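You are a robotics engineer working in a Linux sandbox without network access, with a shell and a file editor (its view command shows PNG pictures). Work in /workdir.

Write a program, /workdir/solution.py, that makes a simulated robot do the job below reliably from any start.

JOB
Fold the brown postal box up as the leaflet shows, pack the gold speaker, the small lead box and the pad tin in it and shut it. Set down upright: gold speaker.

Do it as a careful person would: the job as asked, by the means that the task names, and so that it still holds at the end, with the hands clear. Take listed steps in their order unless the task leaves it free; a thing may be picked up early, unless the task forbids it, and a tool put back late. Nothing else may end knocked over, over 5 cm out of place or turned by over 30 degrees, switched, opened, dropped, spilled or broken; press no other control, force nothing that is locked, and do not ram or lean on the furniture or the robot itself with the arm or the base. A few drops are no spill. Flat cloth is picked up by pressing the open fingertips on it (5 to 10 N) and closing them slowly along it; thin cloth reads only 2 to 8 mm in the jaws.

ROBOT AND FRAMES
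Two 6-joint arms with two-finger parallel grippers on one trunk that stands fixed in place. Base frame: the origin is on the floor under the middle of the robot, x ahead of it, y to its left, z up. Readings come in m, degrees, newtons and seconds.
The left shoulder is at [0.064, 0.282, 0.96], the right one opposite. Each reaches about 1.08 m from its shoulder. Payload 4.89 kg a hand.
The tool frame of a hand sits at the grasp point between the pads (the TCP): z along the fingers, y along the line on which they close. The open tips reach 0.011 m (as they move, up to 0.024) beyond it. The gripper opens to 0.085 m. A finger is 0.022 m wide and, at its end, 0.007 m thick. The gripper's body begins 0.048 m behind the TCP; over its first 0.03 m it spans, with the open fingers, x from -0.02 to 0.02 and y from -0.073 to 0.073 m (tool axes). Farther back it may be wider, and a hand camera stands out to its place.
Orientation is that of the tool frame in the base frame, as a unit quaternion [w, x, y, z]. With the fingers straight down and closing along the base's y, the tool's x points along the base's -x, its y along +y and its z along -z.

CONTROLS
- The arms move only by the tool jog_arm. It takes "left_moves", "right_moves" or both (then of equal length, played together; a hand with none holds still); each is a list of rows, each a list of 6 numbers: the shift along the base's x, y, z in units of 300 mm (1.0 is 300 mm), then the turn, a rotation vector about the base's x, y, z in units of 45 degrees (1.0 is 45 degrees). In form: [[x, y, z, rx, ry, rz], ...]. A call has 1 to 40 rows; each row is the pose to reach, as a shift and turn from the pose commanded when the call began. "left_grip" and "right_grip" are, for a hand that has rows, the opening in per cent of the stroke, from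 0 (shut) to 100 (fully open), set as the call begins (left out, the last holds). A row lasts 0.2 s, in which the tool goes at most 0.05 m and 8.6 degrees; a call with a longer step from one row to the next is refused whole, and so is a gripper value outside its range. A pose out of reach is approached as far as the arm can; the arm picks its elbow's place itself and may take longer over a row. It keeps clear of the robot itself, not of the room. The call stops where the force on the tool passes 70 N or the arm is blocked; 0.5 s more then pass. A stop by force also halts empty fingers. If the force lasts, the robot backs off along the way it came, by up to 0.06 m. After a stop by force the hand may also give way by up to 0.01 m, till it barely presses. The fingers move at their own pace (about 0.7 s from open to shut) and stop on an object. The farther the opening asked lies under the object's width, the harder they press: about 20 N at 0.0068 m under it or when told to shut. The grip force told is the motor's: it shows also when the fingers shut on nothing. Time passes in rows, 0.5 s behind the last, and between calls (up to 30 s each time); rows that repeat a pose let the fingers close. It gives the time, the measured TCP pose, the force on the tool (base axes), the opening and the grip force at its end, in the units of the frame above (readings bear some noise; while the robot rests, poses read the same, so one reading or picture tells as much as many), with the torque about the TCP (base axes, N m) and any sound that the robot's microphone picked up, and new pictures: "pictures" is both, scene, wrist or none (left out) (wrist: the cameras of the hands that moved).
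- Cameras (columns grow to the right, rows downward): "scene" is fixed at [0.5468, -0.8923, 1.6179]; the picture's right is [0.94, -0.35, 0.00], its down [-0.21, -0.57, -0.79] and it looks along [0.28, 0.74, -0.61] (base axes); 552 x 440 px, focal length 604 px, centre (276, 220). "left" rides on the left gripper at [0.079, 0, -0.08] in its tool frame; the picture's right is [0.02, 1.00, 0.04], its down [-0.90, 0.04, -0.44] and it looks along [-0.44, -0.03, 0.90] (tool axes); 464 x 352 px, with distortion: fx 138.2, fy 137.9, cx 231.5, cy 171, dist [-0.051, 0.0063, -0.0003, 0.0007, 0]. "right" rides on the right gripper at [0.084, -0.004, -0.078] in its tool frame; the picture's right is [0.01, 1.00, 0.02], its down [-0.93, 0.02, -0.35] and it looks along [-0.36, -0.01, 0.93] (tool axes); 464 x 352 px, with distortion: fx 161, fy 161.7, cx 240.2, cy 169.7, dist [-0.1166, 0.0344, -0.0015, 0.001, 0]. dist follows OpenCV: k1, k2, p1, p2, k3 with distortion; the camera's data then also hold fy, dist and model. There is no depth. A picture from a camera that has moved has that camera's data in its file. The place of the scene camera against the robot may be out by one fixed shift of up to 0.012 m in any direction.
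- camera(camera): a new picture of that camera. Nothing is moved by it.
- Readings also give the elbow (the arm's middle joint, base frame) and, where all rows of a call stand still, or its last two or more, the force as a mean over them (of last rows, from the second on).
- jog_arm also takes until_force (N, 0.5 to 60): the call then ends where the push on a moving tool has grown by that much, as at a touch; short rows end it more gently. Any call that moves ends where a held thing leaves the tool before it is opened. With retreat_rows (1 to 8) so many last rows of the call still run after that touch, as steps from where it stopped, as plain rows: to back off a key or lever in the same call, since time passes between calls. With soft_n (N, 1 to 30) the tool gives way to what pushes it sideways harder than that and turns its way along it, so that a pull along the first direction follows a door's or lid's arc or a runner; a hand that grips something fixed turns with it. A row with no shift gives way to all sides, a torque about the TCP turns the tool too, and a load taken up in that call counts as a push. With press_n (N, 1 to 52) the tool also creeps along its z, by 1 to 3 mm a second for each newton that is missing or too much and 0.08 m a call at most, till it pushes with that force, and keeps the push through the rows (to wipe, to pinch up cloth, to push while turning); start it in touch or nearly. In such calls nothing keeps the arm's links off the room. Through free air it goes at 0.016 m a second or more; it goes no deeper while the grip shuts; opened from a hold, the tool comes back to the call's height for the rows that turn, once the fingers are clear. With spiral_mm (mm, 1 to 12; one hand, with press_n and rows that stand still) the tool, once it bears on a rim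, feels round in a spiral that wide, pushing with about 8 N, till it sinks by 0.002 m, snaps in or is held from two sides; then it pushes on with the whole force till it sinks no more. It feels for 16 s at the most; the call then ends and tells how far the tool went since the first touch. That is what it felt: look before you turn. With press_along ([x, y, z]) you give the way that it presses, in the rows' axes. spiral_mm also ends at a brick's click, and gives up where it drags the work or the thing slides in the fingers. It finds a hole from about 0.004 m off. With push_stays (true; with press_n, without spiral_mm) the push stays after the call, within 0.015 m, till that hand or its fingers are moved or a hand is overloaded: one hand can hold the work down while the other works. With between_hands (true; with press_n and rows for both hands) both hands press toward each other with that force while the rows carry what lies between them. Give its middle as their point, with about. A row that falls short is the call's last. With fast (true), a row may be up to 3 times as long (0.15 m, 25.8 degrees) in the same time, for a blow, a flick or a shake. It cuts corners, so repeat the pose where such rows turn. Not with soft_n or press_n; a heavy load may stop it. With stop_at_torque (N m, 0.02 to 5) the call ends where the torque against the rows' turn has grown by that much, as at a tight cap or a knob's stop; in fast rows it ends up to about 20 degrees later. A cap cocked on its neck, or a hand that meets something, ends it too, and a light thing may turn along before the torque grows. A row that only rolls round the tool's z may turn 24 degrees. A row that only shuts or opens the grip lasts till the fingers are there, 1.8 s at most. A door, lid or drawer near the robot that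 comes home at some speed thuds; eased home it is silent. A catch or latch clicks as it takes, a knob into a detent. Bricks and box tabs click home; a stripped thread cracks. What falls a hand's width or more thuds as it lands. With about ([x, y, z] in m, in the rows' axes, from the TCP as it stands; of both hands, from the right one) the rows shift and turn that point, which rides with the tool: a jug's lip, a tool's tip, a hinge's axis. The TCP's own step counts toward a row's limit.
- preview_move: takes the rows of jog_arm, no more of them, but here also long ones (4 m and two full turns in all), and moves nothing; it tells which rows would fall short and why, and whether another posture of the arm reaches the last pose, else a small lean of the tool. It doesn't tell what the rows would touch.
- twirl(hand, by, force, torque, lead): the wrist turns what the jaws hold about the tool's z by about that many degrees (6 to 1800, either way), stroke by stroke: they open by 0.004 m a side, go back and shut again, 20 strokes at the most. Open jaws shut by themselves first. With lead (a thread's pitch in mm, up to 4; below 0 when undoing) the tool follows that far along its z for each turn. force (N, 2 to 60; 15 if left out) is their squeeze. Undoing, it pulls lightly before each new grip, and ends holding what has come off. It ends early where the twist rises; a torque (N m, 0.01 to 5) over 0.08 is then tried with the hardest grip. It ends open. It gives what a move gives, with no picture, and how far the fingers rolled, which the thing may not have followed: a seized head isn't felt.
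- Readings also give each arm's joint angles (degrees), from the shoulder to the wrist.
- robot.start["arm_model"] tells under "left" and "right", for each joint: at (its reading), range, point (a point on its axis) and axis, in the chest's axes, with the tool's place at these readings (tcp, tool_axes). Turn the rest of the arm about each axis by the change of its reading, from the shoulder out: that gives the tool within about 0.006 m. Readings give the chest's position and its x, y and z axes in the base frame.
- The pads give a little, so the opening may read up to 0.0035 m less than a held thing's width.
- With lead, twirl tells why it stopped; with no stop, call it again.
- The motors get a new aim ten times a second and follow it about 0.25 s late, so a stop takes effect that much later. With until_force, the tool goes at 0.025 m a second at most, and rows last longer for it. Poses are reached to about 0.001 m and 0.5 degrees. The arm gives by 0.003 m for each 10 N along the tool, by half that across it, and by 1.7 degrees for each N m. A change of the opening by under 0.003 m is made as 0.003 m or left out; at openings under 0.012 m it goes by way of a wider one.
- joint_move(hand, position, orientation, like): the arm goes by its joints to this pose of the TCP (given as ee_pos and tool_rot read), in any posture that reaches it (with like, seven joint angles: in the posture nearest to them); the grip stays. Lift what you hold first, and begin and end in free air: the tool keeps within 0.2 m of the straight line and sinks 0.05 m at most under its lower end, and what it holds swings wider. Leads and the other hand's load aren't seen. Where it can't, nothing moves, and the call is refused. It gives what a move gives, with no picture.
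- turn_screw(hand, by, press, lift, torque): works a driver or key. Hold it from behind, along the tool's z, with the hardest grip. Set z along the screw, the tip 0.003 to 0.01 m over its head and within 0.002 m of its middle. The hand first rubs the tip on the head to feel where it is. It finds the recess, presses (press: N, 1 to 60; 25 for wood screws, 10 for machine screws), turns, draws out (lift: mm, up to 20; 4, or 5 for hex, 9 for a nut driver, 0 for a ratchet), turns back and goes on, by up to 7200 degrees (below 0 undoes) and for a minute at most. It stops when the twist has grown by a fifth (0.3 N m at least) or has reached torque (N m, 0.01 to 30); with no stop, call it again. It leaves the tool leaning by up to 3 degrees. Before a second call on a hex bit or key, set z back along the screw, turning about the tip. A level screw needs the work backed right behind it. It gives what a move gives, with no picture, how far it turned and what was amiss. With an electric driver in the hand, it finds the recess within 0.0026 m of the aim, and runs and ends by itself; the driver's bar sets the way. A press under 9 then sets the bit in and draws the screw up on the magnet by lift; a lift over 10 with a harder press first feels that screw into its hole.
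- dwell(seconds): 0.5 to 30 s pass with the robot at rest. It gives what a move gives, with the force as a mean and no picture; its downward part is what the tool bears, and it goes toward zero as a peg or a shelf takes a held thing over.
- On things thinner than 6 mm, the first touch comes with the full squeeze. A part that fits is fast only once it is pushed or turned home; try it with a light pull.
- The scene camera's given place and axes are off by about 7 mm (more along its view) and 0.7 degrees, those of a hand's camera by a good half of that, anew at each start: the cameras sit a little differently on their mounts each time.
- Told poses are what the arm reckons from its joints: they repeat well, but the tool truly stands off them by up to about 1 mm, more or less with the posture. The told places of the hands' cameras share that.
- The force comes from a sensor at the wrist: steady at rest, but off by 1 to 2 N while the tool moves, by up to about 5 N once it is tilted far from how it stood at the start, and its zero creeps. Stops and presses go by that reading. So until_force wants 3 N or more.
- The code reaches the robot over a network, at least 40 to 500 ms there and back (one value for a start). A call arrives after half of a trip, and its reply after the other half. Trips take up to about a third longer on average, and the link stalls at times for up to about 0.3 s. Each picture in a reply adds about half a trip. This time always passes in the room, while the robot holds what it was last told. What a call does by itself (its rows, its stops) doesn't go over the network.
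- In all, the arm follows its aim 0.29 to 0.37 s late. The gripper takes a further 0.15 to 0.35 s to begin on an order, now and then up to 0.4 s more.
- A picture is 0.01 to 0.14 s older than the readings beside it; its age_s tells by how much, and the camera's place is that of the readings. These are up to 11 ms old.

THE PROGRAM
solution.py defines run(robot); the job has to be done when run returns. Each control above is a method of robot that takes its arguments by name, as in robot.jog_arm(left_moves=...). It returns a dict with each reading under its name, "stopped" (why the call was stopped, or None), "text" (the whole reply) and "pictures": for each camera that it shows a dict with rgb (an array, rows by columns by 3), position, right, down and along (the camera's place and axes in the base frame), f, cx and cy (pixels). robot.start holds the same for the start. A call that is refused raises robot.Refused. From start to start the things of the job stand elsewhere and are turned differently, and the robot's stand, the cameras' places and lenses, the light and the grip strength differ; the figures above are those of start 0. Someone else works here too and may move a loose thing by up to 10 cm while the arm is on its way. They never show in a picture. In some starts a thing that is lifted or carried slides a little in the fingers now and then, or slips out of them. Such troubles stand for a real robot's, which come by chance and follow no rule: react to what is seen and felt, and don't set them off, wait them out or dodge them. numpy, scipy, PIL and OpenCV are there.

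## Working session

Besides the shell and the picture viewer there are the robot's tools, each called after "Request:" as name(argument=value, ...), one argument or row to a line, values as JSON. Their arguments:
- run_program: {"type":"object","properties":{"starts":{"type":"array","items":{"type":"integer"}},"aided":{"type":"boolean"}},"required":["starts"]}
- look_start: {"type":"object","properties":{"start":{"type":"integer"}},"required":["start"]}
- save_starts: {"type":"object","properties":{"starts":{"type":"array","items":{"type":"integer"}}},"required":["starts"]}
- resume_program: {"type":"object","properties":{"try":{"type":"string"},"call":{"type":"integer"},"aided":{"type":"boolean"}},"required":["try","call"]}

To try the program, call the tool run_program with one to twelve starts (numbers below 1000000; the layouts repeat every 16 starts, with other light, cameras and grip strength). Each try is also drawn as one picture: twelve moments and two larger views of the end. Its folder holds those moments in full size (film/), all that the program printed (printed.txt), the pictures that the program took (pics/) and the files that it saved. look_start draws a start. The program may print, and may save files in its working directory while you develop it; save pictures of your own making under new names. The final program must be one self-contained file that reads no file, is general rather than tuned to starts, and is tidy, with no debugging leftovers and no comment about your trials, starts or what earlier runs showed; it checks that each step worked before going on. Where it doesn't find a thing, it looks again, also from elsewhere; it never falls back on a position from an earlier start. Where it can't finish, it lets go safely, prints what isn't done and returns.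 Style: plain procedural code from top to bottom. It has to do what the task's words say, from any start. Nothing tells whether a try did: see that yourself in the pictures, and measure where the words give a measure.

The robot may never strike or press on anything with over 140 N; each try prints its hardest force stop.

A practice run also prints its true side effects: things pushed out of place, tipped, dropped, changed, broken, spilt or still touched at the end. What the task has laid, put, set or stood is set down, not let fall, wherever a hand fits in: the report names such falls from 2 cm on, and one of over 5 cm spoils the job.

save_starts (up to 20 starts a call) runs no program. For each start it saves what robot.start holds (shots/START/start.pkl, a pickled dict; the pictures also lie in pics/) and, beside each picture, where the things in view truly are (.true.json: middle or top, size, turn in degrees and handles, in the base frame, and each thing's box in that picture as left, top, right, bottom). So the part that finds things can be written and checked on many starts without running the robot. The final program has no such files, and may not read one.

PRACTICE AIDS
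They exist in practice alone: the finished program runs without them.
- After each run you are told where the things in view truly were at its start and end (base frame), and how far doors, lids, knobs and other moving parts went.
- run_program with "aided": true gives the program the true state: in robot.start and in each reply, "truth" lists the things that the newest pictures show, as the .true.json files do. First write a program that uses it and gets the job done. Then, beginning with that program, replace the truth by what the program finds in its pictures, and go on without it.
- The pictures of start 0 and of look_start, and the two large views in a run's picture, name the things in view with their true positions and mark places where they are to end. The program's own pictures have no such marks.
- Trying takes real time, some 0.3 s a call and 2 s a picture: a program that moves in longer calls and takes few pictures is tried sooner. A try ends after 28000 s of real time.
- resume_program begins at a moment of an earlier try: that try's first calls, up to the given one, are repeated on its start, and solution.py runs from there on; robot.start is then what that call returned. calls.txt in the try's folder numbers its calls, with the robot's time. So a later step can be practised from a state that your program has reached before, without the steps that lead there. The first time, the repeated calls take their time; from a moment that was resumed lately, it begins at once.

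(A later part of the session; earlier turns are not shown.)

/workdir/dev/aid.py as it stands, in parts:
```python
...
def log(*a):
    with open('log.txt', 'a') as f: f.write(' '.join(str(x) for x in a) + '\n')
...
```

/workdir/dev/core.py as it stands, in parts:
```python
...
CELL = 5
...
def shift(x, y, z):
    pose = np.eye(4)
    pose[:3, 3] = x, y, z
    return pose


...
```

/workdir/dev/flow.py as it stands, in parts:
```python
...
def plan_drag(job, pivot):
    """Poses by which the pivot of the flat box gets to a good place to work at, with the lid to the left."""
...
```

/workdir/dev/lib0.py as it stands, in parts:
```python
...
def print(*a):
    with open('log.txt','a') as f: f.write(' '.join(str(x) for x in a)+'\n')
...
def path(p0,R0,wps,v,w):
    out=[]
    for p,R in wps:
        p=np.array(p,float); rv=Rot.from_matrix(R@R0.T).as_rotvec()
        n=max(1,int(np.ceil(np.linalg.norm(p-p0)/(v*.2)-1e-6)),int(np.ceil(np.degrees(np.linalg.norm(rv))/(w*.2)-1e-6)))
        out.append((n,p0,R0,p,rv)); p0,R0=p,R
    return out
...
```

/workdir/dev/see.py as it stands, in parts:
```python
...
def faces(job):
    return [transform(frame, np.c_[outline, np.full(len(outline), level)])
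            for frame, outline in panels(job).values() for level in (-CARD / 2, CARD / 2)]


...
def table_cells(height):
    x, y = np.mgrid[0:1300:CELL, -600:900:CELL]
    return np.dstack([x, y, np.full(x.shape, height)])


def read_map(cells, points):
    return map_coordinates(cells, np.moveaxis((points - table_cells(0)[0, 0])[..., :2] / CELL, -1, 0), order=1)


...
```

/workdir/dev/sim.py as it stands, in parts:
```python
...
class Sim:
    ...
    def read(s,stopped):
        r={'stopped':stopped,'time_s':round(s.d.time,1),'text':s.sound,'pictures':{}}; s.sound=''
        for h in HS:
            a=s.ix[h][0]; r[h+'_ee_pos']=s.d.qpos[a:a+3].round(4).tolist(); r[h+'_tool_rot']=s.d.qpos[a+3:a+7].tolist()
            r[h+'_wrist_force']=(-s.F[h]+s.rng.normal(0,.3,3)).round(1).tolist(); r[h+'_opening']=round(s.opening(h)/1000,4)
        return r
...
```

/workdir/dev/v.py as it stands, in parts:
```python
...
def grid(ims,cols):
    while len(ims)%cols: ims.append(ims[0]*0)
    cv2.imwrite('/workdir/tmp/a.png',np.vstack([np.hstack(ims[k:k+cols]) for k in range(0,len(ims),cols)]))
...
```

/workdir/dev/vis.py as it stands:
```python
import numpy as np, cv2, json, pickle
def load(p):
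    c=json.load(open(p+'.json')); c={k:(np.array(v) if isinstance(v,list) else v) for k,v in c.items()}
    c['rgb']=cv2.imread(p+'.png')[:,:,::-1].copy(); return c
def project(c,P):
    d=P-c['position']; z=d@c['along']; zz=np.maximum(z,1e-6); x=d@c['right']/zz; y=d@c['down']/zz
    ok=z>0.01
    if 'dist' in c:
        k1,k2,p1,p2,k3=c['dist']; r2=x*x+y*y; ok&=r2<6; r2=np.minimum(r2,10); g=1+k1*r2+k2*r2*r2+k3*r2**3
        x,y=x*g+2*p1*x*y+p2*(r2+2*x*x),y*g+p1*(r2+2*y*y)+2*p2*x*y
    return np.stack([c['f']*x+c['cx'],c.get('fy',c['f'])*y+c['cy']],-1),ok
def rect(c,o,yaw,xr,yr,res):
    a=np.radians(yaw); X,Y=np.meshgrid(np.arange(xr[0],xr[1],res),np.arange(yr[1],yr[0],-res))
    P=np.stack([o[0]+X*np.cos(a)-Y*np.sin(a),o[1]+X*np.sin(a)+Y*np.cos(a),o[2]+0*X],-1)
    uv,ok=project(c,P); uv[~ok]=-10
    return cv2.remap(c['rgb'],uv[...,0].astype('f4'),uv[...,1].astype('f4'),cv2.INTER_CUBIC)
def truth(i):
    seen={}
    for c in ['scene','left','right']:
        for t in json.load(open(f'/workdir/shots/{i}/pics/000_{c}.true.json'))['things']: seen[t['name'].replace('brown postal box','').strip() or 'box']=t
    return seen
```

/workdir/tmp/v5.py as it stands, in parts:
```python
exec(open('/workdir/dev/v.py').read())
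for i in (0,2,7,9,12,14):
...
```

```bash
cd /workdir && cat dev/flow.py dev/main.py dev/aid.py dev/b.py dev/l.py dev/v.py dev/m.py
```

```text
def find_blank(job):
    for x in 580, 700, 460:
        move_hands(job, {hand: [lookout(hand, [*job.aim[hand][:2, 3], 1100]), lookout(hand, [x, y, 1100], 270)]
                         for hand, y in zip(HANDS, (480, -140))}, dict.fromkeys(HANDS, 85), rest=1)
        views = [photograph(job, hand) for hand in HANDS]
        move_hands(job, {"left": [lookout("left", [x, 170, 1100], 270)], "right": [lookout("right", [450, -250, 1100])]}, rest=1)
        views.append(photograph(job, "left"))
        job.box, job.mount = shift(x, 170, 750), dict.fromkeys(HANDS, np.zeros(6))
        set_size(job, 200, 130, 61)
        if search_box(job, views, range(0, 360, 5), 700) and fit_box(job, views, height_doubt=20) > 200:
            map_table(job, views)
            return True
    return False


def crowding(job, pivot, angle, margin):
    """For each cell: how much the box would crowd other things, the robot or the table's edge with its pivot there."""
    polygons = [transform(turn("z", angle) @ np.linalg.inv(pivot), polygon) for polygon in faces(job)]
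    nearest = table_cells(0)[..., 0] + np.vstack(polygons)[:, 0].min()
    return (overlap(np.clip(1 - job.clearance / margin, 0, 1) ** 2, footprint(polygons)) * margin
            + np.maximum(0, 200 - nearest) ** 2 + np.maximum(0, job.L / 2 + 6 - job.depth) ** 2)


def awkwardness(job, pivot):
    """For each cell: how bad a place to work at it is for the pivot of the box."""
    x, y, _ = np.moveaxis(table_cells(0) - (np.linalg.inv(job.box) @ pivot)[:3, 3], -1, 0)
    return crowding(job, pivot, 0, 50) + np.hypot(x - 520, y - 140) + np.maximum(0, 510 - x) ** 2 / 4


def plan_drag(job, pivot):
    """Poses by which the pivot of the flat box gets to a good place to work at, with the lid to the left."""
    cells = table_cells(job.box[2, 3])
    angles = [heading(pivot)] * 8 + list(np.linspace(heading(pivot), 0, 2 + int(abs(heading(pivot)) / 5))) + [0] * 8
    strides = np.sum(np.mgrid[-3:4, -3:4] ** 2, axis=0) ** 0.7
    totals = [100 * np.linalg.norm(cells - pivot[:3, 3], axis=-1) ** 2]
    for angle in angles:
        totals.append(grey_erosion(totals[-1], structure=-strides) + crowding(job, pivot, angle, 25) / 10)
    i, j = np.unravel_index(np.argmin(totals.pop() + 3 * awkwardness(job, pivot)), job.depth.shape)
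    path = []
    for angle, total in zip(angles[::-1], totals[::-1]):
        path.insert(0, shift(*cells[i, j]) @ turn("z", angle))
        di, dj = np.unravel_index(np.argmin(total[i - 3:i + 4, j - 3:j + 4] + strides), strides.shape)
        i, j = i + di - 3, j + dj - 3
    return [pose for before, pose in zip([pivot] + path, path) if apart(before, pose) > 0]


def drag(job, pivot, path):
    """Presses a fingertip of each hand on an outer panel of the flat box and takes it along the path."""
    motions = [pose @ np.linalg.inv(pivot) for pose in [pivot] + path]
    spots = [transform(frame, [*outline.mean(0) * [0.75, 1], CARD / 2]) for name, (frame, outline) in panels(job).items()
             if name in ("inner", "flap") or name[0] in ("ear", "wing")]
    tracks = np.array([transform(motion, spots) for motion in motions])
    unfit = np.maximum(0, 35 - read_map(job.depth, tracks)) + np.maximum(0, abs(tracks[..., 0] - 570) - 250)
    tips = {}
    for hand, side in zip(HANDS, (1, -1)):
        outward = side * (tracks[..., 1] - tracks[..., 1].mean(1, keepdims=True))
        spot = spots[(outward - 5 * unfit).min(0).argmax()]
        for lean in range(0, 40, 5):
            tips[hand] = up(leaning(hand, spot, lean) @ fingers(0, 180 - heading(motions[-1]) / 2), 12 + 12 * sin(lean))
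            if min(spare_reach(hand, up(motion @ tips[hand], 110)) for motion in motions) > 15:
                break
    move_hands(job, {hand: [up(tips[hand], 110), tips[hand]] for hand in HANDS}, dict.fromkeys(HANDS, 0), rest=2)
    pressed = all(press(job, hand, DOWN, 9, 13, 30) for hand in HANDS)
    if pressed and locate(job, [photograph(job, hand) for hand in HANDS]) < 20:
        move_hands(job, {hand: [motion @ job.aim[hand] for motion in motions] for hand in HANDS}, speed=80, rest=1)
        job.box = motions[-1] @ job.box
    move_hands(job, {hand: [up(job.aim[hand], 80), above_box(job, hand, 0, y, 200)] for hand, y in zip(HANDS, (170, -70))},
               rest=1)


def above_box(job, hand, x, y, height, camera=180):
    point = transform(job.box, [0, 55, 0]) + [x, y - 55, height]
    return lookout(hand, point, camera)


def calibrate(job):
    """Feels the height of the flat box, then measures it and the cameras' mounts from several sides."""
    move_hands(job, {"left": [above_box(job, "left", 0, 260, 200, 90)], "right": [above_box(job, "right", 0, -30, 180, 270)]},
               dict.fromkeys(HANDS, 85), rest=1)
    views = [photograph(job, hand) for hand in HANDS]
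    move_hands(job, {"left": [above_box(job, "left", 0, 60, 230, 90)], "right": [above_box(job, "right", -60, -200, 200)]}, rest=1)
    views += [photograph(job, hand) for hand in HANDS]
    for y, height, camera in (100, 230, 180), (40, 150, 270), (0, 170, 180):
        move(job, "left", [above_box(job, "left", 0, y, height, camera)], rest=1)
        views.append(photograph(job, "left"))
    move(job, "left", [job.box @ shift(0, 0, 15) @ fingers(0, 180)], 0, rest=3)
    if not press(job, "left", DOWN, 8, 12, 28):
        return False
    job.box = up(job.box, measured(job, "left")[2, 3] - tip_length(0) - CARD - job.box[2, 3])
    move(job, "left", [up(job.aim["left"], 40), above_box(job, "left", 0, 120, 170)])
    return fit_box(job, views, height_doubt=0.5) > 400


def lay_ready(job):
    """Brings the flat box to where both hands can work on it, measures it and holds it down."""
    for _ in range(8):
        pivot = job.box @ shift(0, 55, 0)
        path = plan_drag(job, pivot)
        if abs(heading(pivot)) > 3 or apart(pivot, path[-1]) > 15:
            strokes = 1 + abs(heading(pivot)) // 90
            drag(job, pivot, [pose for pose in path if abs(heading(pose)) >= abs(heading(pivot)) * (1 - 1 / strokes)])
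            locate(job, [photograph(job, hand) for hand in HANDS])
            continue
        before = job.box
        if calibrate(job) and hold_down(job, "right", 0, 20 - job.W / 2):
            measured_box = job.box
            if locate(job, [photograph(job, "left")]) < 6 and apart(before, measured_box) < 15:
                job.box = measured_box
                return True
        move(job, "right", [up(job.aim["right"], 100)])
        if not find_blank(job):
            break
    return False


def look_down(job, hand, x, y, height, camera):
    travel(job, hand, above_box(job, hand, x, y, height, camera), rest=1)
    return photograph(job, hand)


def fold_panel(job, name, frame, camera, width, angle, lean=10, tilt=0):
    """Overbends a panel to this angle, and looks whether it stays up when let go."""
    expected = 0.55 * angle - 10
    for _ in range(3):
        now = job.folds.get(name, 0)
        if now < 12:
            lift_edge(job, "left", frame, camera, width, 55)
        push_over(job, frame, camera, width, angle, lean, tilt, begin=max(12, now - 25), rest=10 if angle > 150 else 4)
        view = look_down(job, "left", 0, (np.linalg.inv(job.box) @ frame)[1, 3] - 10, 160, 90)
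        if read_fold(job, view, name, expected) > expected - 20:
            return True
    return False


def raise_sides(job):
    return all(fold_panel(job, ("side", side), side_frame(job, side), 90 * side, job.H, 166) for side in (-1, 1))


def turn_ears_in(job):
    for end in 1, -1:
        if end < 0 and not hold_down(job, "right", 0, 12 - job.W / 2 - 2 * job.H, 25):
            return False
        for side in end, -end:
            if not (fold_ear(job, side, end) or fold_ear(job, side, end)):
                return False
            job.folds["ear", side, end] = 81
    for side in 1, -1:
        push_over(job, side_frame(job, side), 90 * side, job.H, 95, begin=55)
        job.folds["side", side] = 85
    peek(job)
    return hold_down(job, "left", 0, job.W / 2 - 15, 38)


def lock_front(job):
    job.sounds = ""
    locate(job, [look_down(job, "right", 0, -110, 150, 0)], list(job.folds))
    for _ in range(3):
        rolled = roll_front(job)
        peek(job)
        if rolled and seat_tabs(job):
            job.folds.update(front=90, top=90, inner=90)
            return True
        move(job, "right", [job.aim["right"]], 60, rest=4)
        look_down(job, "right", 0, -110, 150, 0)
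        if not hold_down(job, "left", 0, job.W / 2 - 15, 38):
            break
    return False


def draw_near(job):
    """Holds the box by its front wall and slides it to the right, as far as the right hand needs that to reach the lid."""
    move(job, "right", [wall_grip(job)], 0, rest=4)
    ahead = [[x, -job.W / 2 - y, 0] for x, y in ((-job.L / 2, 10), (20, 62), (job.L / 2, 10))]
    while (spare_reach("right", job.box @ shift(0, job.W / 2 + job.H + 20, 0) @ turn("x", 25) @ fingers(0, 180)) < 35
           and read_map(job.clearance, transform(job.box, ahead)).min() > 20):
        job.box = shift(0, -5, 0) @ job.box
    move(job, "right", [wall_grip(job), up(wall_grip(job), -4)], speed=100)


def crease_back(job):
    draw_near(job)
    done = raise_back(job) or raise_back(job)
    job.folds["flap"] = 16
    peek(job)
    return done


def fold_lid_edges(job):
    move(job, "right", [wall_grip(job)], 40, rest=4)
    peek(job)
    if not hold_down(job, "right", 0, job.W / 2 + job.H + 20, 25, raised=60):
        return False
    peek(job)
    for side in -1, 1:
        frame = crease_frame(job, side * (job.L / 2 - 5), job.W / 2 + job.H + 0.67 * job.lid, 90 - 90 * side)
        if not fold_panel(job, ("wing", side), frame, 90 * side, job.flap, 180, 6, -14 * side):
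            return False
    return fold_panel(job, "flap", crease_frame(job, -45, job.W / 2 + job.H + job.lid, 90), 90, job.flap, 103, 30)


def find_items(job, name, last):
    """Looks for an item where it was last, then over the rest of the table; gives the feet of all items seen with it."""
    edge = -read_map(job.depth, np.zeros((1, 3)))[0]
    for x, y in last + [(edge + depth, y) for depth in (220, 360) for y in (-150, -330, 30, 200)]:
        travel(job, "right", lookout("right", [x + 30, y, job.box[2, 3] + 190]), 85, rest=1)
        view = photograph(job, "right")
        feet = {other: spot_item(job, view, other, [x, y], 230) for other in ITEMS}
        if feet[name] is not None:
            return {other: foot for other, foot in feet.items() if foot is not None}
    return {}


def choose_grip(name, feet):
    """The grip on an item that is within reach and keeps the fingers off its neighbours: foot, hold, width and lean."""
    item, options = ITEMS[name], []
    for angle in range(0, 360, 10 if item.round else 90):
        foot, width = feet[name] @ turn("z", angle), item.widths[angle % 180 == 0]
        corners = transform(foot, [[x, y * (width / 2 + 24), 0] for x in (-12, 12) for y in (-1, -0.6, 0.6, 1)])
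        room = min([45] + [np.linalg.norm(corners - feet[other][:3, 3], axis=1).min() for other in feet if other != name])
        for lean in 0, 8, 16, 24:
            hold = shift(0, 0, item.hold + 8 + 9 * sin(lean)) @ turn("y", -lean) @ shift(0, 0, -8) @ fingers(width, 0)
            roll = abs(wrist_roll("right", foot @ hold))
            score = (room + 3 * min(15, spare_reach("right", up(foot @ hold, 70))) - 0.2 * lean - 0.3 * width
                     - 0.02 * roll - 5 * max(0, roll - 162))
            options.append((score, foot, hold, width, lean))
    return max(options, key=lambda option: option[0])[1:]


def pick(job, name, feet):
    """Takes hold of an item; gives the hand's pose against the item's foot and the hand's lean, or None."""
    for x, y in (-40, 0), (-5, 0), (-30, 45), (-30, -45):
        foot, hold, width, lean = choose_grip(name, feet)
        travel(job, "right", within_reach("right", foot @ shift(x, y, 70) @ hold), 85, rest=1)
        seen = spot_item(job, photograph(job, "right"), name, foot[:3, 3], 70)
        if seen is not None:
            feet[name] = seen
            if np.linalg.norm((seen - foot)[:3, 3]) < 15:
                break
    else:
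        return None
    foot, hold, width, lean = choose_grip(name, feet)
    travel(job, "right", up(foot @ hold, 65 - ITEMS[name].hold), width + 22, height=60, rest=1)
    if not move(job, "right", [foot @ hold], until_force=8):
        return None
    move(job, "right", [foot @ hold], 0, rest=6)
    if abs(opening(job, "right") - width) < 8:
        return hold, lean
    move(job, "right", [foot @ hold], width + 22, rest=4)
    return None


def place(job, name, hold, lean):
    """Carries the item in the right hand to its place in the box, sets it down and looks whether it stands there."""
    x, y = {"gold speaker": (job.L / 2 - 44, -3), "small lead box": (44 - job.L / 2, 0), "pad tin": (0, job.W / 2 - 42)}[name]
    slot = shift(x, y, CARD) @ turn("z", 0 if lean and x >= 0 else 180) @ hold
    origin, height = job.aim["right"], job.H + 20 + ITEMS[name].hold
    for _ in range(4):
        travel(job, "right", up(job.box @ slot, job.H + 15), height=height, rest=1, carrying=True)
        if not holding(job):
            return False
        before = job.box
        if 7 < locate(job, [photograph(job, hand) for hand in HANDS], ["back"]) < np.inf:
            continue
        job.box = before
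        if set_down(job, job.box @ slot):
            break
    else:
        travel(job, "right", up(origin, 40), height=height)
        set_down(job, origin)
        return False
    target = transform(job.box, [x, y, 0])
    for aside in (-40, 0), (-5, 0), (-30, 30):
        move(job, "right", [within_reach("right", up(job.box @ slot, job.H + 40) @ shift(*aside, 0))], 85, rest=2)
        foot = spot_item(job, photograph(job, "right"), name, target, 70)
        if foot is not None:
            return np.linalg.norm(foot[:2, 3] - target[:2]) < 12
    return False


def pack(job):
    travel(job, "left", above_box(job, "left", 0, 290, 260), 85)
    take_front(job)
    view = look_down(job, "right", 60, 0, 170, 180)
    job.folds.update(back=32, lid=5)
    if locate(job, [photograph(job, "left"), view], ["back", "lid", "flap", ("wing", -1), ("wing", 1), ("side", -1), ("side", 1)]) == np.inf:
        return False
    for name in ITEMS:
        last = []
        for _ in range(4):
            feet = find_items(job, name, last)
            grip = feet and pick(job, name, feet)
            if grip and place(job, name, *grip):
                break
            last = [job.aim["right"][:2, 3]]
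        else:
            return False
    return True


def close_box(job):
    for _ in range(3):
        if hold_rim(job):
            shut_lid(job)
        move_hands(job, {hand: [up(job.aim[hand], 80), above_box(job, hand, 60, y, 150)] for hand, y in zip(HANDS, (190, -130))},
                   dict.fromkeys(HANDS, 85), rest=10)
        views = [photograph(job, hand) for hand in HANDS]
        job.folds.update(back=88, flap=88)
        if read_fold(job, views[0], "lid", 92) > 84:
            return True
    return False


def holding(job):
    return opening(job, "right") > 15 and "held thing left" not in job.reply["text"]


def set_down(job, pose):
    """Lowers the item in the right hand till it bears, and lets go of it unless it meets something far above the pose."""
    if move(job, "right", [up(pose, 8)], until_force=6, carrying=True):
        press(job, "right", DOWN, 3.5, 7, 18)
    if not holding(job) or measured(job, "right")[2, 3] > pose[2, 3] + 18:
        return False
    move(job, "right", [up(job.aim["right"], 1)], opening(job, "right") + 8, rest=4)
    move(job, "right", [up(pose, job.H + 15)], speed=100)
    return True


def run(robot):
    job = SimpleNamespace(robot=robot, reply=robot.start, sounds="", folds={}, white={})
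    job.aim = {hand: measured(job, hand) for hand in HANDS}
    steps = [("find the flat box", find_blank), ("lay it ready", lay_ready), ("raise the sides", raise_sides),
             ("turn the ears in", turn_ears_in), ("roll and lock the front wall", lock_front),
             ("raise the back wall", crease_back), ("fold the lid's wings and flap", fold_lid_edges),
             ("pack the items", pack), ("shut the lid", close_box)]
    steps = dev_steps(job, steps)
    try:
        while steps and steps[0][1](job):
            steps.pop(0)
    except robot.Refused as refusal:
        print("The robot refused a move:", refusal)
    if steps:
        print("Not done:", ", ".join(name for name, _ in steps))


# ---- dev harness ----
import sys as _sys
_H = [61, 63, 59.5, 58.5, 64.5, 63.5, 59.5, 62.5, 60, 58.5, 59, 58, 59.5, 61, 59, 63.5]
_SHORT = {'front wall': 'f', 'wall top': 't', 'inner wall': 'i', 'back wall': 'b', 'lid': 'l', 'left side': 'ns', 'right side': 'rs', 'left front ear': 'nfe', 'left back ear': 'nbe',
          'right front ear': 'rfe', 'right back ear': 'rbe', 'left lid wing': 'nw', 'right lid wing': 'rw'}
def log(*a):
    with open('log.txt', 'a') as f: f.write(' '.join(str(x) for x in a) + '\n')
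class Spy:
    def __init__(s, robot):
        s.r = robot; s.start = robot.start; s.Refused = robot.Refused; s.n = 0; s.T = {}; s.note(robot.start); s.job = None
    def note(s, r):
        t = r.get('truth') or []
        d = {x['name'].replace('brown postal box', '').strip() or 'box': x for x in t}
        s.T.update(d); return d
    def __getattr__(s, name):
        def call(**k):
            f = _sys._getframe(1); names = []
            while f and f.f_code.co_name != 'run': names.append(f.f_code.co_name); f = f.f_back
            names = [n for n in names if n not in ('move', 'move_hands')]
            try: r = getattr(s.r, name)(**k)
            except s.Refused as e:
                log('REFUSED', name, names[:2], e); raise
            s.n += 1; out = [s.n, (names or ['run'])[0], r.get('time_s')]
            if name != 'camera' and 'left_ee_pos' in r:
                for h in HANDS:
                    F = np.round(r[h + '_wrist_force']).astype(int).tolist()
                    if h + '_moves' in k or np.abs(F).max() > 2:
                        e = 1000 * np.array(r[h + '_ee_pos']) - s.job.aim[h][:3, 3] if s.job else np.zeros(3)
                        out += [h[0].upper() if h + '_moves' in k else h[0], str(F).replace(' ', '') if np.abs(F).max() > 1 else '', 'e' + str(np.round(e).astype(int).tolist()).replace(' ', '') if np.abs(e).max() > 1.5 and h + '_moves' in k else '', f"o{r[h + '_opening'] * 1000:.1f}" if h + '_grip' in k else '']
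                out += [l[:160] for l in r['text'].split('\n') if l.strip() and not l.startswith(('left_', 'right_', 'chest', 'time_s', 'left joints', 'right joints', 'stops so far'))]
            if r.get('pictures'):
                d = s.note(r); b = d.get('box')
                if b: out += ['box', _err(s.job), b['tilt']]
                out += [f"{_SHORT.get(n, n)}{v['now']:.0f}" for n, v in d.items() if abs(v.get('now', 0)) > 1.5]
            log(*[o for o in out if o != '']); return r
        return call
def peek(job, cam='left'):
    return job.robot.camera(camera=cam)
def _err(job):
    b = job.robot.T.get('box')
    if not b or not hasattr(job, 'box'): return '[]'
    return '[%.0f,%.0f,%.0f,%.1f]' % (*(job.box[:3, 3] + [0, 0, 1.5] - 1000 * np.array(b['centre'])), heading(job.box) - b['yaw'])
def _wrap(name, show):
    f = globals()[name]
    def g(job, *a, **k):
        r = f(job, *a, **k); log('#', name, show(job, r, *a)); return r
    globals()[name] = g
def _item(job, r, view, name, *a):
    t = job.robot.T.get(name)
    if r is None or t is None: return f'{name} {r if r is None else r[:3, 3].round()}'
    return f"{name} {(r[:2, 3] - 1000 * np.array(t['centre'][:2])).round()} {(heading(r) - t['yaw'] + 180) % 360 - 180:.0f}"
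_wrap('fit_box', lambda job, r, *a: f'{r} {_err(job)} ' + (f'{job.L:.1f} {job.W:.1f} {job.H:.1f}' if len(a[0]) > 3 else ','.join('%.0f' % job.folds[v] for v in (a[1] if len(a) > 1 else []))))
_wrap('search_box', lambda job, r, *a: f'{job.score:.2f}')
_wrap('read_fold', lambda job, r, *a: f'{a[1]} {r}')
_wrap('spot_item', _item)
def dev_steps(job, steps):
    import pickle, base64
    job.robot = Spy(job.robot); job.robot.job = job; first = 0
    if _STATE:
        first, job.robot.n, state = pickle.loads(base64.b64decode(_STATE)); vars(job).update(state)
        if 'left_ee_pos' not in job.reply: job.reply = job.robot.dwell(seconds=.5)
    def wrapped(k, name, f):
        def g(job):
            log('==', k, name, 'call', job.robot.n)
            pickle.dump((k, job.robot.n, {a: b for a, b in vars(job).items() if a not in ('robot', 'reply')}), open(f'state{k}.pkl', 'wb'))
            if k >= _STOP: return False
            return f(job)
        return name, g
    return [wrapped(k, *s) for k, s in enumerate(steps + [('end', lambda job: True)])][first:]
"""b.py [stop] [run step] : dev build"""
import sys,pickle,base64,glob,py_compile
a=sys.argv[1:]; s=''.join(open(f'/workdir/dev/{n}.py').read() for n in ('core','see','steps','flow','main','aid')); st=None
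if len(a)>1:
    raw=open(f'/workdir/runs/{a[1]}/state{a[2]}.pkl','rb').read(); k,n,d=pickle.loads(raw); print('resume',a[1],'call',n)
    import numpy as np,zlib
    st=base64.b64encode(zlib.compress(pickle.dumps((k,n,{**d,'depth':np.int16(d['depth']),'clearance':np.int16(d['clearance'])}))))
s=s.replace('pickle.loads(base64.b64decode(_STATE))',"pickle.loads(__import__('zlib').decompress(base64.b64decode(_STATE)))")
open('/workdir/solution.py','w').write(s+f'_STOP = {a[0] if a else 99}\n_STATE = {st}\n'); py_compile.compile('/workdir/solution.py',doraise=True)
"""l.py run[_startN] [from_step [to_step]] [s]: compact log; s = summary only"""
import sys,re,glob
a=[x for x in sys.argv[2:] if x.isdigit()]; lo=int(a[0]) if a else 0; hi=int(a[1]) if len(a)>1 else 99; brief='s' in sys.argv
for d in sorted(glob.glob(f'/workdir/runs/{sys.argv[1]}'+('' if 'start' in sys.argv[1] else '_*'))):
    last={}; lb=None; out='\n##### '+d.split('/')[-1]; k=0; prev=''
    for l in open(d+'/log.txt'):
        l=l.rstrip(); add=''
        if l.startswith('=='): k=int(l.split()[1]); add='\n'+l; prev=''
        elif l.startswith('#'): add=' #'+l[2:].replace('search_box','S').replace('fit_box','F').replace('read_fold','R').replace('spot_item','I').replace("'",'')
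        elif ' None ' in l or l.endswith('None'):
            m=re.search(r'box (\[.*?\] \S+)',l); s=''
            if m and m[1]!=lb: lb=m[1]; s+=' '+re.sub(' 0$','',lb)
            for n,v in re.findall(r' ([a-z]+)(-?\d+)(?= |$)',l):
                if abs(int(v)-last.get(n,0))>1: last[n]=int(v); s+=f' {n}{v}'
            add=' >'+s if s else ''
        else:
            w=l.split(); odd=re.search('stopped|short|heard|reach|REFUSED|left the',l); big=max([abs(int(v)) for f in re.findall(r'[LRlr] \[([-0-9,]*)\]',l) for v in f.split(',')]+[0])
            if odd or big>42 or not brief and (w[1]!='travel' or re.search(r'[LR] \[[-0-9,]*([6-9]|\d\d)',l)):
                t=l if 'h' in sys.argv[2:] else re.sub(r' [lr] \[[-0-9,]*\]','',l)
                add=('; '+' '.join(t.split()[3:]) if w[1]==prev and not odd else '\n'+t); prev=w[1]
        if lo<=k<=hi: out+=add
    print(out)
import sys,pickle,json,time; sys.path.insert(0,'/workdir/dev')
import vis
exec(''.join(open(f'/workdir/dev/{n}.py').read() for n in ('core','see','steps','flow')))
HALF=0.5
_H = [61, 63, 59.5, 58.5, 64.5, 63.5, 59.5, 62.5, 60, 58.5, 59, 58, 59.5, 61, 59, 63.5]
np.set_printoptions(precision=2,suppress=True,linewidth=200)
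def tjob(i):
    b=vis.truth(i)['box']; job=SimpleNamespace(L=b['size'][0]*1000,W=b['size'][1]*1000,H=_H[i%16],mount={h:np.zeros(6) for h in HANDS},folds={}); set_size(job,job.L,job.W,job.H)
    job.box=shift(b['centre'][0]*1000,b['centre'][1]*1000,(b['centre'][2]*1000-1.5+sum(b['foot_top_z'])*1000-3)/3)@turn('z',b['yaw']); return job
def start_views(i):
    p=pickle.load(open(f'/workdir/shots/{i}/start.pkl','rb'))['pictures']; return {h:make_view(h,p[h]) for h in p}
def overlay(job,view,z=2,m=None):
    im=cv2.resize(np.uint8(view.image[:,:,::-1]),None,fx=z,fy=z,interpolation=cv2.INTER_CUBIC)
    for b in borders(faces(job)[1::2]):
        p=project(job,view,b); p=p[p[:,0]!=-999]
        if len(p): cv2.polylines(im,[np.int32(((p+.5)*z-.5)*16)],True,(0,0,255),1,cv2.LINE_AA,4)
    if m is not None:
        for p in m[1]: cv2.circle(im,tuple(np.int32((p+.5)*z)),1,(0,255,0),-1)
    return im
def grid(ims,cols):
    while len(ims)%cols: ims.append(ims[0]*0)
    cv2.imwrite('/workdir/tmp/a.png',np.vstack([np.hstack(ims[k:k+cols]) for k in range(0,len(ims),cols)]))
import glob,os
def run_views(d):
    out=[]; J=SimpleNamespace(white={})
    for p in sorted(glob.glob(f'/workdir/runs/{d}/pics/*.png')):
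        n,h=os.path.basename(p)[:-4].split('_')
        if int(n) and h!='scene': v=make_view(J,h,vis.load(p[:-4])); v.n=int(n); v.path=p[:-4]; out.append(v)
    return out
def balanced(v): return v.colours
import sys,cv2,numpy as np,glob
# usage: m.py run cols scale name...
run=sorted(glob.glob('/workdir/runs/*'))[-1] if sys.argv[1]=='-' else glob.glob(f'/workdir/runs/{int(sys.argv[1]):03d}_*')[0]
cols=int(sys.argv[2]); sc=float(sys.argv[3]); ims=[]
for n in sys.argv[4:]:
    n,*crop=n.split(':')
    fs=sorted(glob.glob(f'{run}/film/{int(n[1:]):02d}_*.png') if n[0]=='f' else glob.glob(f'{run}/pics/{int(n):03d}_*.png') if n.isdigit() else glob.glob(f'{run}/{n}'))
    for f in fs:
        im=cv2.imread(f)
        if crop: x0,y0,x1,y1=map(int,crop[0].split(',')); im=im[y0:y1,x0:x1]
        im=cv2.resize(im,(int(464*sc),int(352*sc)),interpolation=cv2.INTER_CUBIC if sc*464>im.shape[1] else cv2.INTER_AREA); cv2.putText(im,f.split('/')[-1][:-4],(3,14),0,.45,(0,0,255)); ims.append(im)
while len(ims)%cols: ims.append(ims[0]*0)
cv2.imwrite('/workdir/tmp/a.png',np.vstack([np.hstack(ims[k:k+cols]) for k in range(0,len(ims),cols)]))
```

```bash
cd /workdir && for s in 21 29 17; do python3 dev/l.py 039_start$s 2 2 h; done
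```

```text
##### 039_start21
== 2 raise the sides call 35
37 press 63.2 L [-3,-1,8] e[-1,0,2] r [0,4,28]
38 lift_edge 64.3 L [0,1,2] r [-1,2,29]
39 press 65.9 L [0,0,2] r [-1,3,29]; L [-7,2,0] e[-3,0,0] r [-1,2,29]
41 lift_edge 70.5 L [-9,3,6] e[-3,1,1] r [0,2,28]; L r [0,1,29]
43 travel 73.6 L e[19,0,-3] o0.0 r [0,2,29] left hand out of reach, approached as far as the arm can: row 2 (row 2: the arm would meet the robot's body; short by 0.02 m and 2.0 degrees)
44 push_over 74.5 L e[-104,2,29] r [0,2,29] left hand out of reach, approached as far as the arm can: row 1 (row 1: the arm would meet the robot's body; short by 0.014 m and 0.0 degrees); L r [1,2,28] > [-1,-0,0,0.3] ns22 #R (side, -1) 10
50 press 85.6 L [-3,1,9] e[1,0,2] r [0,2,29]
51 lift_edge 86.8 L [-1,2,6] r [0,2,29]
52 press 88.3 L [-1,1,4] r [-2,0,31]; L [-3,0,8] r [1,3,28]; L [-1,-1,3] r [0,1,30]; L [-9,1,7] e[-2,0,1] r [0,2,29]
56 lift_edge 95.7 L [-2,-1,-1] r [0,1,29]; L r [0,1,29]
58 travel 99.7 L e[20,-1,-4] o0.0 r [1,1,29] left hand out of reach, approached as far as the arm can: row 2 (row 2: the arm would meet the robot's body; short by 0.019 m and 1.0 degrees)
59 push_over 100.7 L e[-104,1,28] r [0,1,29] left hand out of reach, approached as far as the arm can: row 1 (row 1: the arm would meet the robot's body; short by 0.014 m and 1.0 degrees); L r [3,2,28] > ns28 #R (side, -1) 10
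65 press 112.3 L [-3,1,10] e[-1,0,2] r [4,3,27]
66 lift_edge 113.5 L [0,0,3] r [2,2,29]
67 press 115.0 L [0,0,3] r [2,2,29]; L [0,0,3] r [2,2,29]; L [0,0,2] r [2,2,29]; L [-2,1,4] r [2,2,29]; L [-1,0,3] r [2,2,29]
72 lift_edge 123.7 L [-2,-1,-1] r [2,2,29]; L r [2,2,29]
74 travel 126.9 L e[19,0,-3] o0.0 r [0,0,29] left hand out of reach, approached as far as the arm can: row 2 (row 2: the arm would meet the robot's body; short by 0.02 m and 2.0 degrees)
75 push_over 127.9 L e[-104,2,29] r [0,0,29] left hand out of reach, approached as far as the arm can: row 1 (row 1: the arm would meet the robot's body; short by 0.014 m and 0.0 degrees); L r [1,0,29] #R (side, -1) 10

##### 039_start29
== 2 raise the sides call 49
51 press 82.1 L [-2,-1,8] e[0,-1,3] r [2,0,31]
52 lift_edge 83.3 L [1,0,2] r [1,-1,32]
53 press 85.0 L [-3,0,4] r [2,0,31]; L [-6,0,1] e[-3,0,0] r [2,-1,32]
55 lift_edge 89.8 L [-8,0,6] e[-3,0,1] r [2,0,31]; L r [2,-1,32]
58 push_over 100.0 L [-5,0,12] e[0,0,4] r [2,0,31]; L r [2,-1,32] > ns85 nfe-36 nbe-35 #R (side, -1) 90
64 press 110.7 L [1,0,4] e[1,0,2] r [2,-1,32]
65 lift_edge 111.9 L [0,0,2] r [2,-1,32]
66 press 113.5 L [1,0,2] r [1,-1,32]; L [7,0,0] e[3,0,0] r [1,-1,32]
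68 lift_edge 118.2 L [7,0,3] e[3,0,2] r [1,-1,32]; L r [1,-2,32]
71 push_over 128.4 L [0,0,11] e[1,0,5] r [2,-1,31]; L r [1,-1,32] > rs84 rfe-33 rbe-33 #R (side, 1) 85

##### 039_start17
== 2 raise the sides call 48
50 press 105.3 L [-2,-1,7] e[-1,0,3] r [1,2,29]
51 lift_edge 106.8 L r [1,2,29]
52 press 108.6 L r [1,2,29]; L [-6,-1,2] e[-3,0,0] r [1,2,29]
54 lift_edge 114.0 L [-9,1,6] e[-3,0,2] r [1,2,28]; L r [1,2,29]
57 push_over 125.1 L [-3,0,12] e[0,0,5] r [1,2,28]; L r [1,2,29] > [0,1,-1,-0.4] ns86 nfe-36 nbe-36 #R (side, -1) 90
63 press 137.8 L [0,1,5] e[1,0,2] r [1,2,28]
64 lift_edge 139.3 L [0,0,2] r [1,2,29]
65 press 141.2 L [6,-1,2] e[2,0,1] r [0,2,29]
66 lift_edge 144.9 L [6,0,3] e[2,0,1] r [0,2,28]; L r [1,2,29]
69 push_over 156.0 L [2,2,12] e[1,0,5] r [1,2,28]; L r [0,2,29] > rs85 rfe-35 rbe-35 #R (side, 1) 85
```

```bash
cd /workdir && python3 dev/l.py 039_start29 6 6 h | cut -c1-420; cat dev/arm.py; grep -h "robot's body\|out of reach" runs/039_*/log.txt | cut -c1-260 | awk '{print $2}' | sort | uniq -c
```

```text
##### 039_start29
== 6 fold the lid's wings and flap call 211
212 fold_lid_edges 448.1 R o40.3 > [0,-0,-0,-0.0] t90
216 hold_down 459.9 R [1,-2,2]
217 press 461.7 R [-4,-7,20] e[0,0,9]; R [-6,-8,29] e[0,0,14]
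219 hold_down 464.1 R [3,2,28] e[3,3,14] > [0,-11,-37,-0.0] 31
222 press 470.1 L [-2,-1,9] e[-1,0,2] r [3,2,28]
223 lift_edge 471.2 L [-3,0,6] r [3,2,28]
224 press 472.8 L [-5,1,6] r [4,2,27]; L [-11,3,7] e[-3,0,0] r [4,2,26]
226 lift_edge 477.6 L [-11,2,9] e[-4,1,1] r [4,2,27]; L r [3,1,28]
228 travel 481.1 L e[5,-2,-2] o0.0 r [3,1,28] left hand out of reach, approached as far as the arm can: row 2 (row 2: the arm would meet the robot's body; short by 0.006 m and 1.0 degrees)
229 push_over 482.1 L e[-95,9,39] r [3,1,28] left hand out of reach, approached as far as the arm can: row 1 (row 1: the arm would meet the robot's body; short by 0.014 m and 1.0 degrees); L r [3,1,27] > nw23 #R (wing, -1) 15
234 travel 490.3 L e[4,0,2] o0.0 r [3,1,28] left hand out of reach, approached as far as the arm can: row 6 (row 6: the arm would meet the robot's body; short by 0.004 m and 0.0 degrees)
235 push_over 491.3 L e[-97,10,42] r [3,1,28] left hand out of reach, approached as far as the arm can: row 1 (row 1: the arm would meet the robot's body; short by 0.014 m and 0.0 degrees); L r [3,2,27] #R (wing, -1) 15
240 travel 500.2 L e[4,0,3] o0.0 r [2,1,28] left hand out of reach, approached as far as the arm can: row 6 (row 6: the arm would meet the robot's body; short by 0.006 m and 0.0 degrees)
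241 push_over 501.2 L e[-97,9,42] r [3,1,28] left hand out of reach, approached as far as the arm can: row 1 (row 1: the arm would meet the robot's body; short by 0.013 m and 0.0 degrees); L r [3,1,28] > [0,-11,-36,-0.0] 31 #R (wing, -1) 15
"""IK along the replica's track: reach, joint limits, arm-arm clearance."""
import numpy as np, pickle, cv2
AM=pickle.load(open('/workdir/shots/13/start.pkl','rb'))['arm_model']; J=[0,1,3,4,5,6]; CH=np.array([0,0,.96])
def fk(h,q):
    m=AM[h]; R=np.eye(3); t=np.zeros(3); P=[];A=[]
    for k,j in enumerate(J):
        p=np.array(m['point'][j]); a=np.array(m['axis'][j]); P.append(R@p+t); A.append(R@a)
        r=cv2.Rodrigues(a*np.radians(q[k]-m['at'][j]))[0]; t=t+R@(p-r@p); R=R@r
    return R@m['tcp']+t+CH,R@np.array(m['tool_axes']).T,np.array(P)+CH,np.array(A)
def ik(h,q,p,R):
    q=np.array(q,float); lim=np.array(AM[h]['range'])[J]
    for it in range(30):
        p0,R0,P,A=fk(h,q); e=np.r_[p-p0,cv2.Rodrigues(R@R0.T)[0][:,0]*.3]
        if np.abs(e).max()<1e-4: break
        Jm=np.vstack([np.cross(A,p0-P).T,A.T*.3]); dq=np.degrees(Jm.T@np.linalg.solve(Jm@Jm.T+1e-5*np.eye(6),e))
        q=np.clip(q+dq*min(1,15/np.abs(dq).max()),lim[:,0],lim[:,1])
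    return q,np.linalg.norm(e)
def balls(h,q):
    p,R,P,A=fk(h,q); out=[]
    def cap(n,a,b,r):
        for u in np.linspace(0,1,int(np.linalg.norm(b-a)/.015)+2): out.append((n,a+(b-a)*u,r))
    T=lambda *v: p+R@np.array(v)/1000
    off=A[1]*((P[1]-P[2])@A[1])
    cap('upper',P[1],P[2]+off,.06); cap('fore',P[2],P[3],.045); cap('w1',P[3]-(P[4]-P[3])*.2,P[4],.045); W=T(0,0,-242)
    cap('w2',P[4]-(W-P[4])*.3,W,.045); cap('w3',T(0,0,-270),T(0,0,-110),.042)
    cap('cam',T(80,0,-95),T(95,0,-95),.026); cap('knuckle',T(0,-48,-66),T(0,48,-66),.022); cap('finger',T(0,0,12),T(0,0,-20),.013); cap('foll',T(0,-22,-32),T(0,22,-32),.019)
    return [o[0] for o in out],np.array([o[1] for o in out]),np.array([o[2] for o in out])
def report(s,marks):
    """marks: list of (time,name): a line for each span ending there"""
    q={h:np.array(AM[h]['at'])[J] for h in AM}; T=[f[0] for f in s.frames]; k=0
    for t1,name in marks:
        best=(9,'',0); st={h:dict(err=0,el=999,elx=0,j6=0,j5=999,xmax=0,xmin=9,z=9) for h in AM}
        while k<len(T) and T[k]<=t1:
            B={}
            for h in AM:
                p,R,o=s.frames[k][4][h]; q[h],e=ik(h,q[h],p,R); d=st[h]; B[h]=b=balls(h,q[h]); n=np.array(b[0])
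                low=(b[1][:,2]-b[2]<s.z+.27)&(n!='upper')
                d.update(err=max(d['err'],e),el=min(d['el'],q[h][2]),elx=max(d['elx'],q[h][2]),j6=max(d['j6'],abs(q[h][5])),j5=min(d['j5'],q[h][4],180-q[h][4]),z=min(d['z'],(b[1][:,2]-b[2])[(n!='finger')&(n!='foll')].min()-s.z))
                if low.any(): d.update(xmax=max(d['xmax'],(b[1][low,0]+b[2][low]).max()),xmin=min(d['xmin'],(b[1][low,0]-b[2][low]).min()))
            a,b=B['left'],B['right']; D=np.linalg.norm(a[1][:,None]-b[1],axis=2)-a[2][:,None]-b[2]; i,j=np.unravel_index(D.argmin(),D.shape)
            if D[i,j]<best[0]: best=(D[i,j],a[0][i]+'~'+b[0][j],T[k])
            k+=1
        print(f'{name:12s} gap {best[0]*1000:.0f} {best[1]}@{best[2]:.1f}',*[f"| {h[0]} {'ERR%.0f '%(d['err']*1000) if d['err']>.001 else ''}el{d['el']:.0f}-{d['elx']:.0f} j6:{d['j6']:.0f} j5:{d['j5']:.0f} x{d['xmin']:.2f}-{d['xmax']:.2f} z{d['z']*1000:.0f}" for h,d in st.items()])
      1 pick
     15 push_over
     16 travel
```

```bash
cd /workdir && python3 - <<'E'
import pickle,glob,numpy as np
for d in sorted(glob.glob('runs/03[789]_*')):
    try:
        k,n,s=pickle.load(open(d+'/state2.pkl','rb')); k,n,s0=pickle.load(open(d+'/state1.pkl','rb'))
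        print(d, s0['box'][:3,3].round(), round(np.degrees(np.arctan2(s0['box'][1,0],s0['box'][0,0]))), '->', s['box'][:3,3].round(), round(np.degrees(np.arctan2(s['box'][1,0],s['box'][0,0])),1), round(s['L']),round(s['W']),round(s['H']), sum('body' in l for l in open(d+'/log.txt')), sum('out of reach' in l for l in open(d+'/log.txt')))
    except Exception as e: print(d,e)
E
```

```text
runs/037_start0 [799. 242. 738.] -25 -> [740. 254. 738.] -0.7 191 128 60 0 3
runs/037_start14 [380. 194. 738.] -85 -> [513. 210. 741.] -1.4 202 120 60 0 0
runs/037_start7 [565. 206. 735.] -160 -> [596. 191. 733.] -1.9 187 141 62 0 0
runs/038_start14 [379. 193. 738.] -85 -> [512. 215. 741.] -1.5 202 120 60 0 0
runs/038_start2 [532. 162. 739.] -98 -> [516. 163. 741.] -2.3 211 119 59 0 0
runs/038_start7 [565. 206. 735.] -160 -> [593. 200. 733.] -2.6 187 141 62 0 0
runs/038_start9 [783. 165. 737.] -10 -> [722. 164. 738.] -0.6 197 131 58 0 0
runs/039_start17 [487.  56. 740.] -64 -> [524. 140. 742.] -1.4 211 130 63 0 0
runs/039_start19 [Errno 2] No such file or directory: 'runs/039_start19/state2.pkl'
runs/039_start20 [504. 132. 746.] -81 -> [523. 199. 746.] -1.4 197 137 63 0 0
runs/039_start21 [450. 295. 728.] -7 -> [506. 273. 732.] -0.7 200 131 64 6 6
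runs/039_start22 [479. 226. 735.] -106 -> [508. 262. 740.] -2.3 208 136 59 6 6
runs/039_start24 [690. 122. 745.] -83 -> [644. 161. 748.] -0.8 205 134 60 0 2
runs/039_start26 [636. 175. 746.] -110 -> [529. 248. 741.] -0.5 197 139 59 0 0
runs/039_start27 [486. 158. 734.] -129 -> [560. 190. 735.] -0.5 209 134 58 0 0
runs/039_start28 [417. 246. 736.] -96 -> [510. 296. 730.] -3.0 187 125 59 6 6
runs/039_start29 [473. 121. 732.] 1 -> [513. 139. 733.] 1.1 211 139 61 6 6
runs/039_start31 [503. 263. 730.] -64 -> [526. 307. 732.] -2.0 193 135 63 6 6
runs/039_start7 [565. 206. 735.] -160 -> [595. 200. 733.] -1.1 187 141 62 0 0
```

```bash
cd /workdir
cat > dev/maps.py <<'E'
import sys; exec(open('/workdir/dev/v.py').read())
ims=[]
for d in sys.argv[1:]:
    k,n,s=pickle.load(open(f'/workdir/runs/{d}/state1.pkl','rb')); job=SimpleNamespace(**s)
    im=np.dstack([np.uint8(np.clip(job.clearance*3+60,0,255))]*3); im[job.depth<0]=(120,60,0); im[job.clearance==0]=0
    z=3; im=cv2.resize(im,None,fx=z,fy=z,interpolation=cv2.INTER_NEAREST)
    def draw(col):
        for p in faces(job)[::2]: cv2.polylines(im,[np.int32(z*((p-table_cells(0)[0,0])[:,1::-1]/CELL+.5))],True,col,1)
    draw((0,0,255)); pivot=job.box@shift(0,55,0); path=plan_drag(job,pivot); b0=job.box
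    for p in path: cv2.circle(im,tuple(np.int32(z*((p[:3,3]-table_cells(0)[0,0])[1::-1]/CELL+.5))),1,(255,0,0),-1)
    job.box=(path[-1] if path else pivot)@shift(0,-55,0); draw((0,160,0)); print(d,b0[:2,3].round(),job.box[:2,3].round(),'edge',round(-read_map(job.depth,np.zeros((1,3)))[0]))
    im=np.ascontiguousarray(im[30*z:230*z,30*z:260*z][::-1,::-1]); cv2.putText(im,d,(5,20),0,.7,(0,0,255)); ims.append(cv2.resize(im,None,fx=.7,fy=.7,interpolation=cv2.INTER_AREA))
grid(ims,3)
E
python3 dev/maps.py 039_start{21,22,28,31,29,19}
```

```text
039_start21 [450. 295.] [510. 270.] edge 250
039_start22 [479. 226.] [510. 260.] edge 270
039_start28 [417. 246.] [510. 295.] edge 270
039_start31 [503. 263.] [510. 305.] edge 325
039_start29 [473. 121.] [520. 140.] edge 260
039_start19 [508. 140.] [525. 155.] edge 260
```

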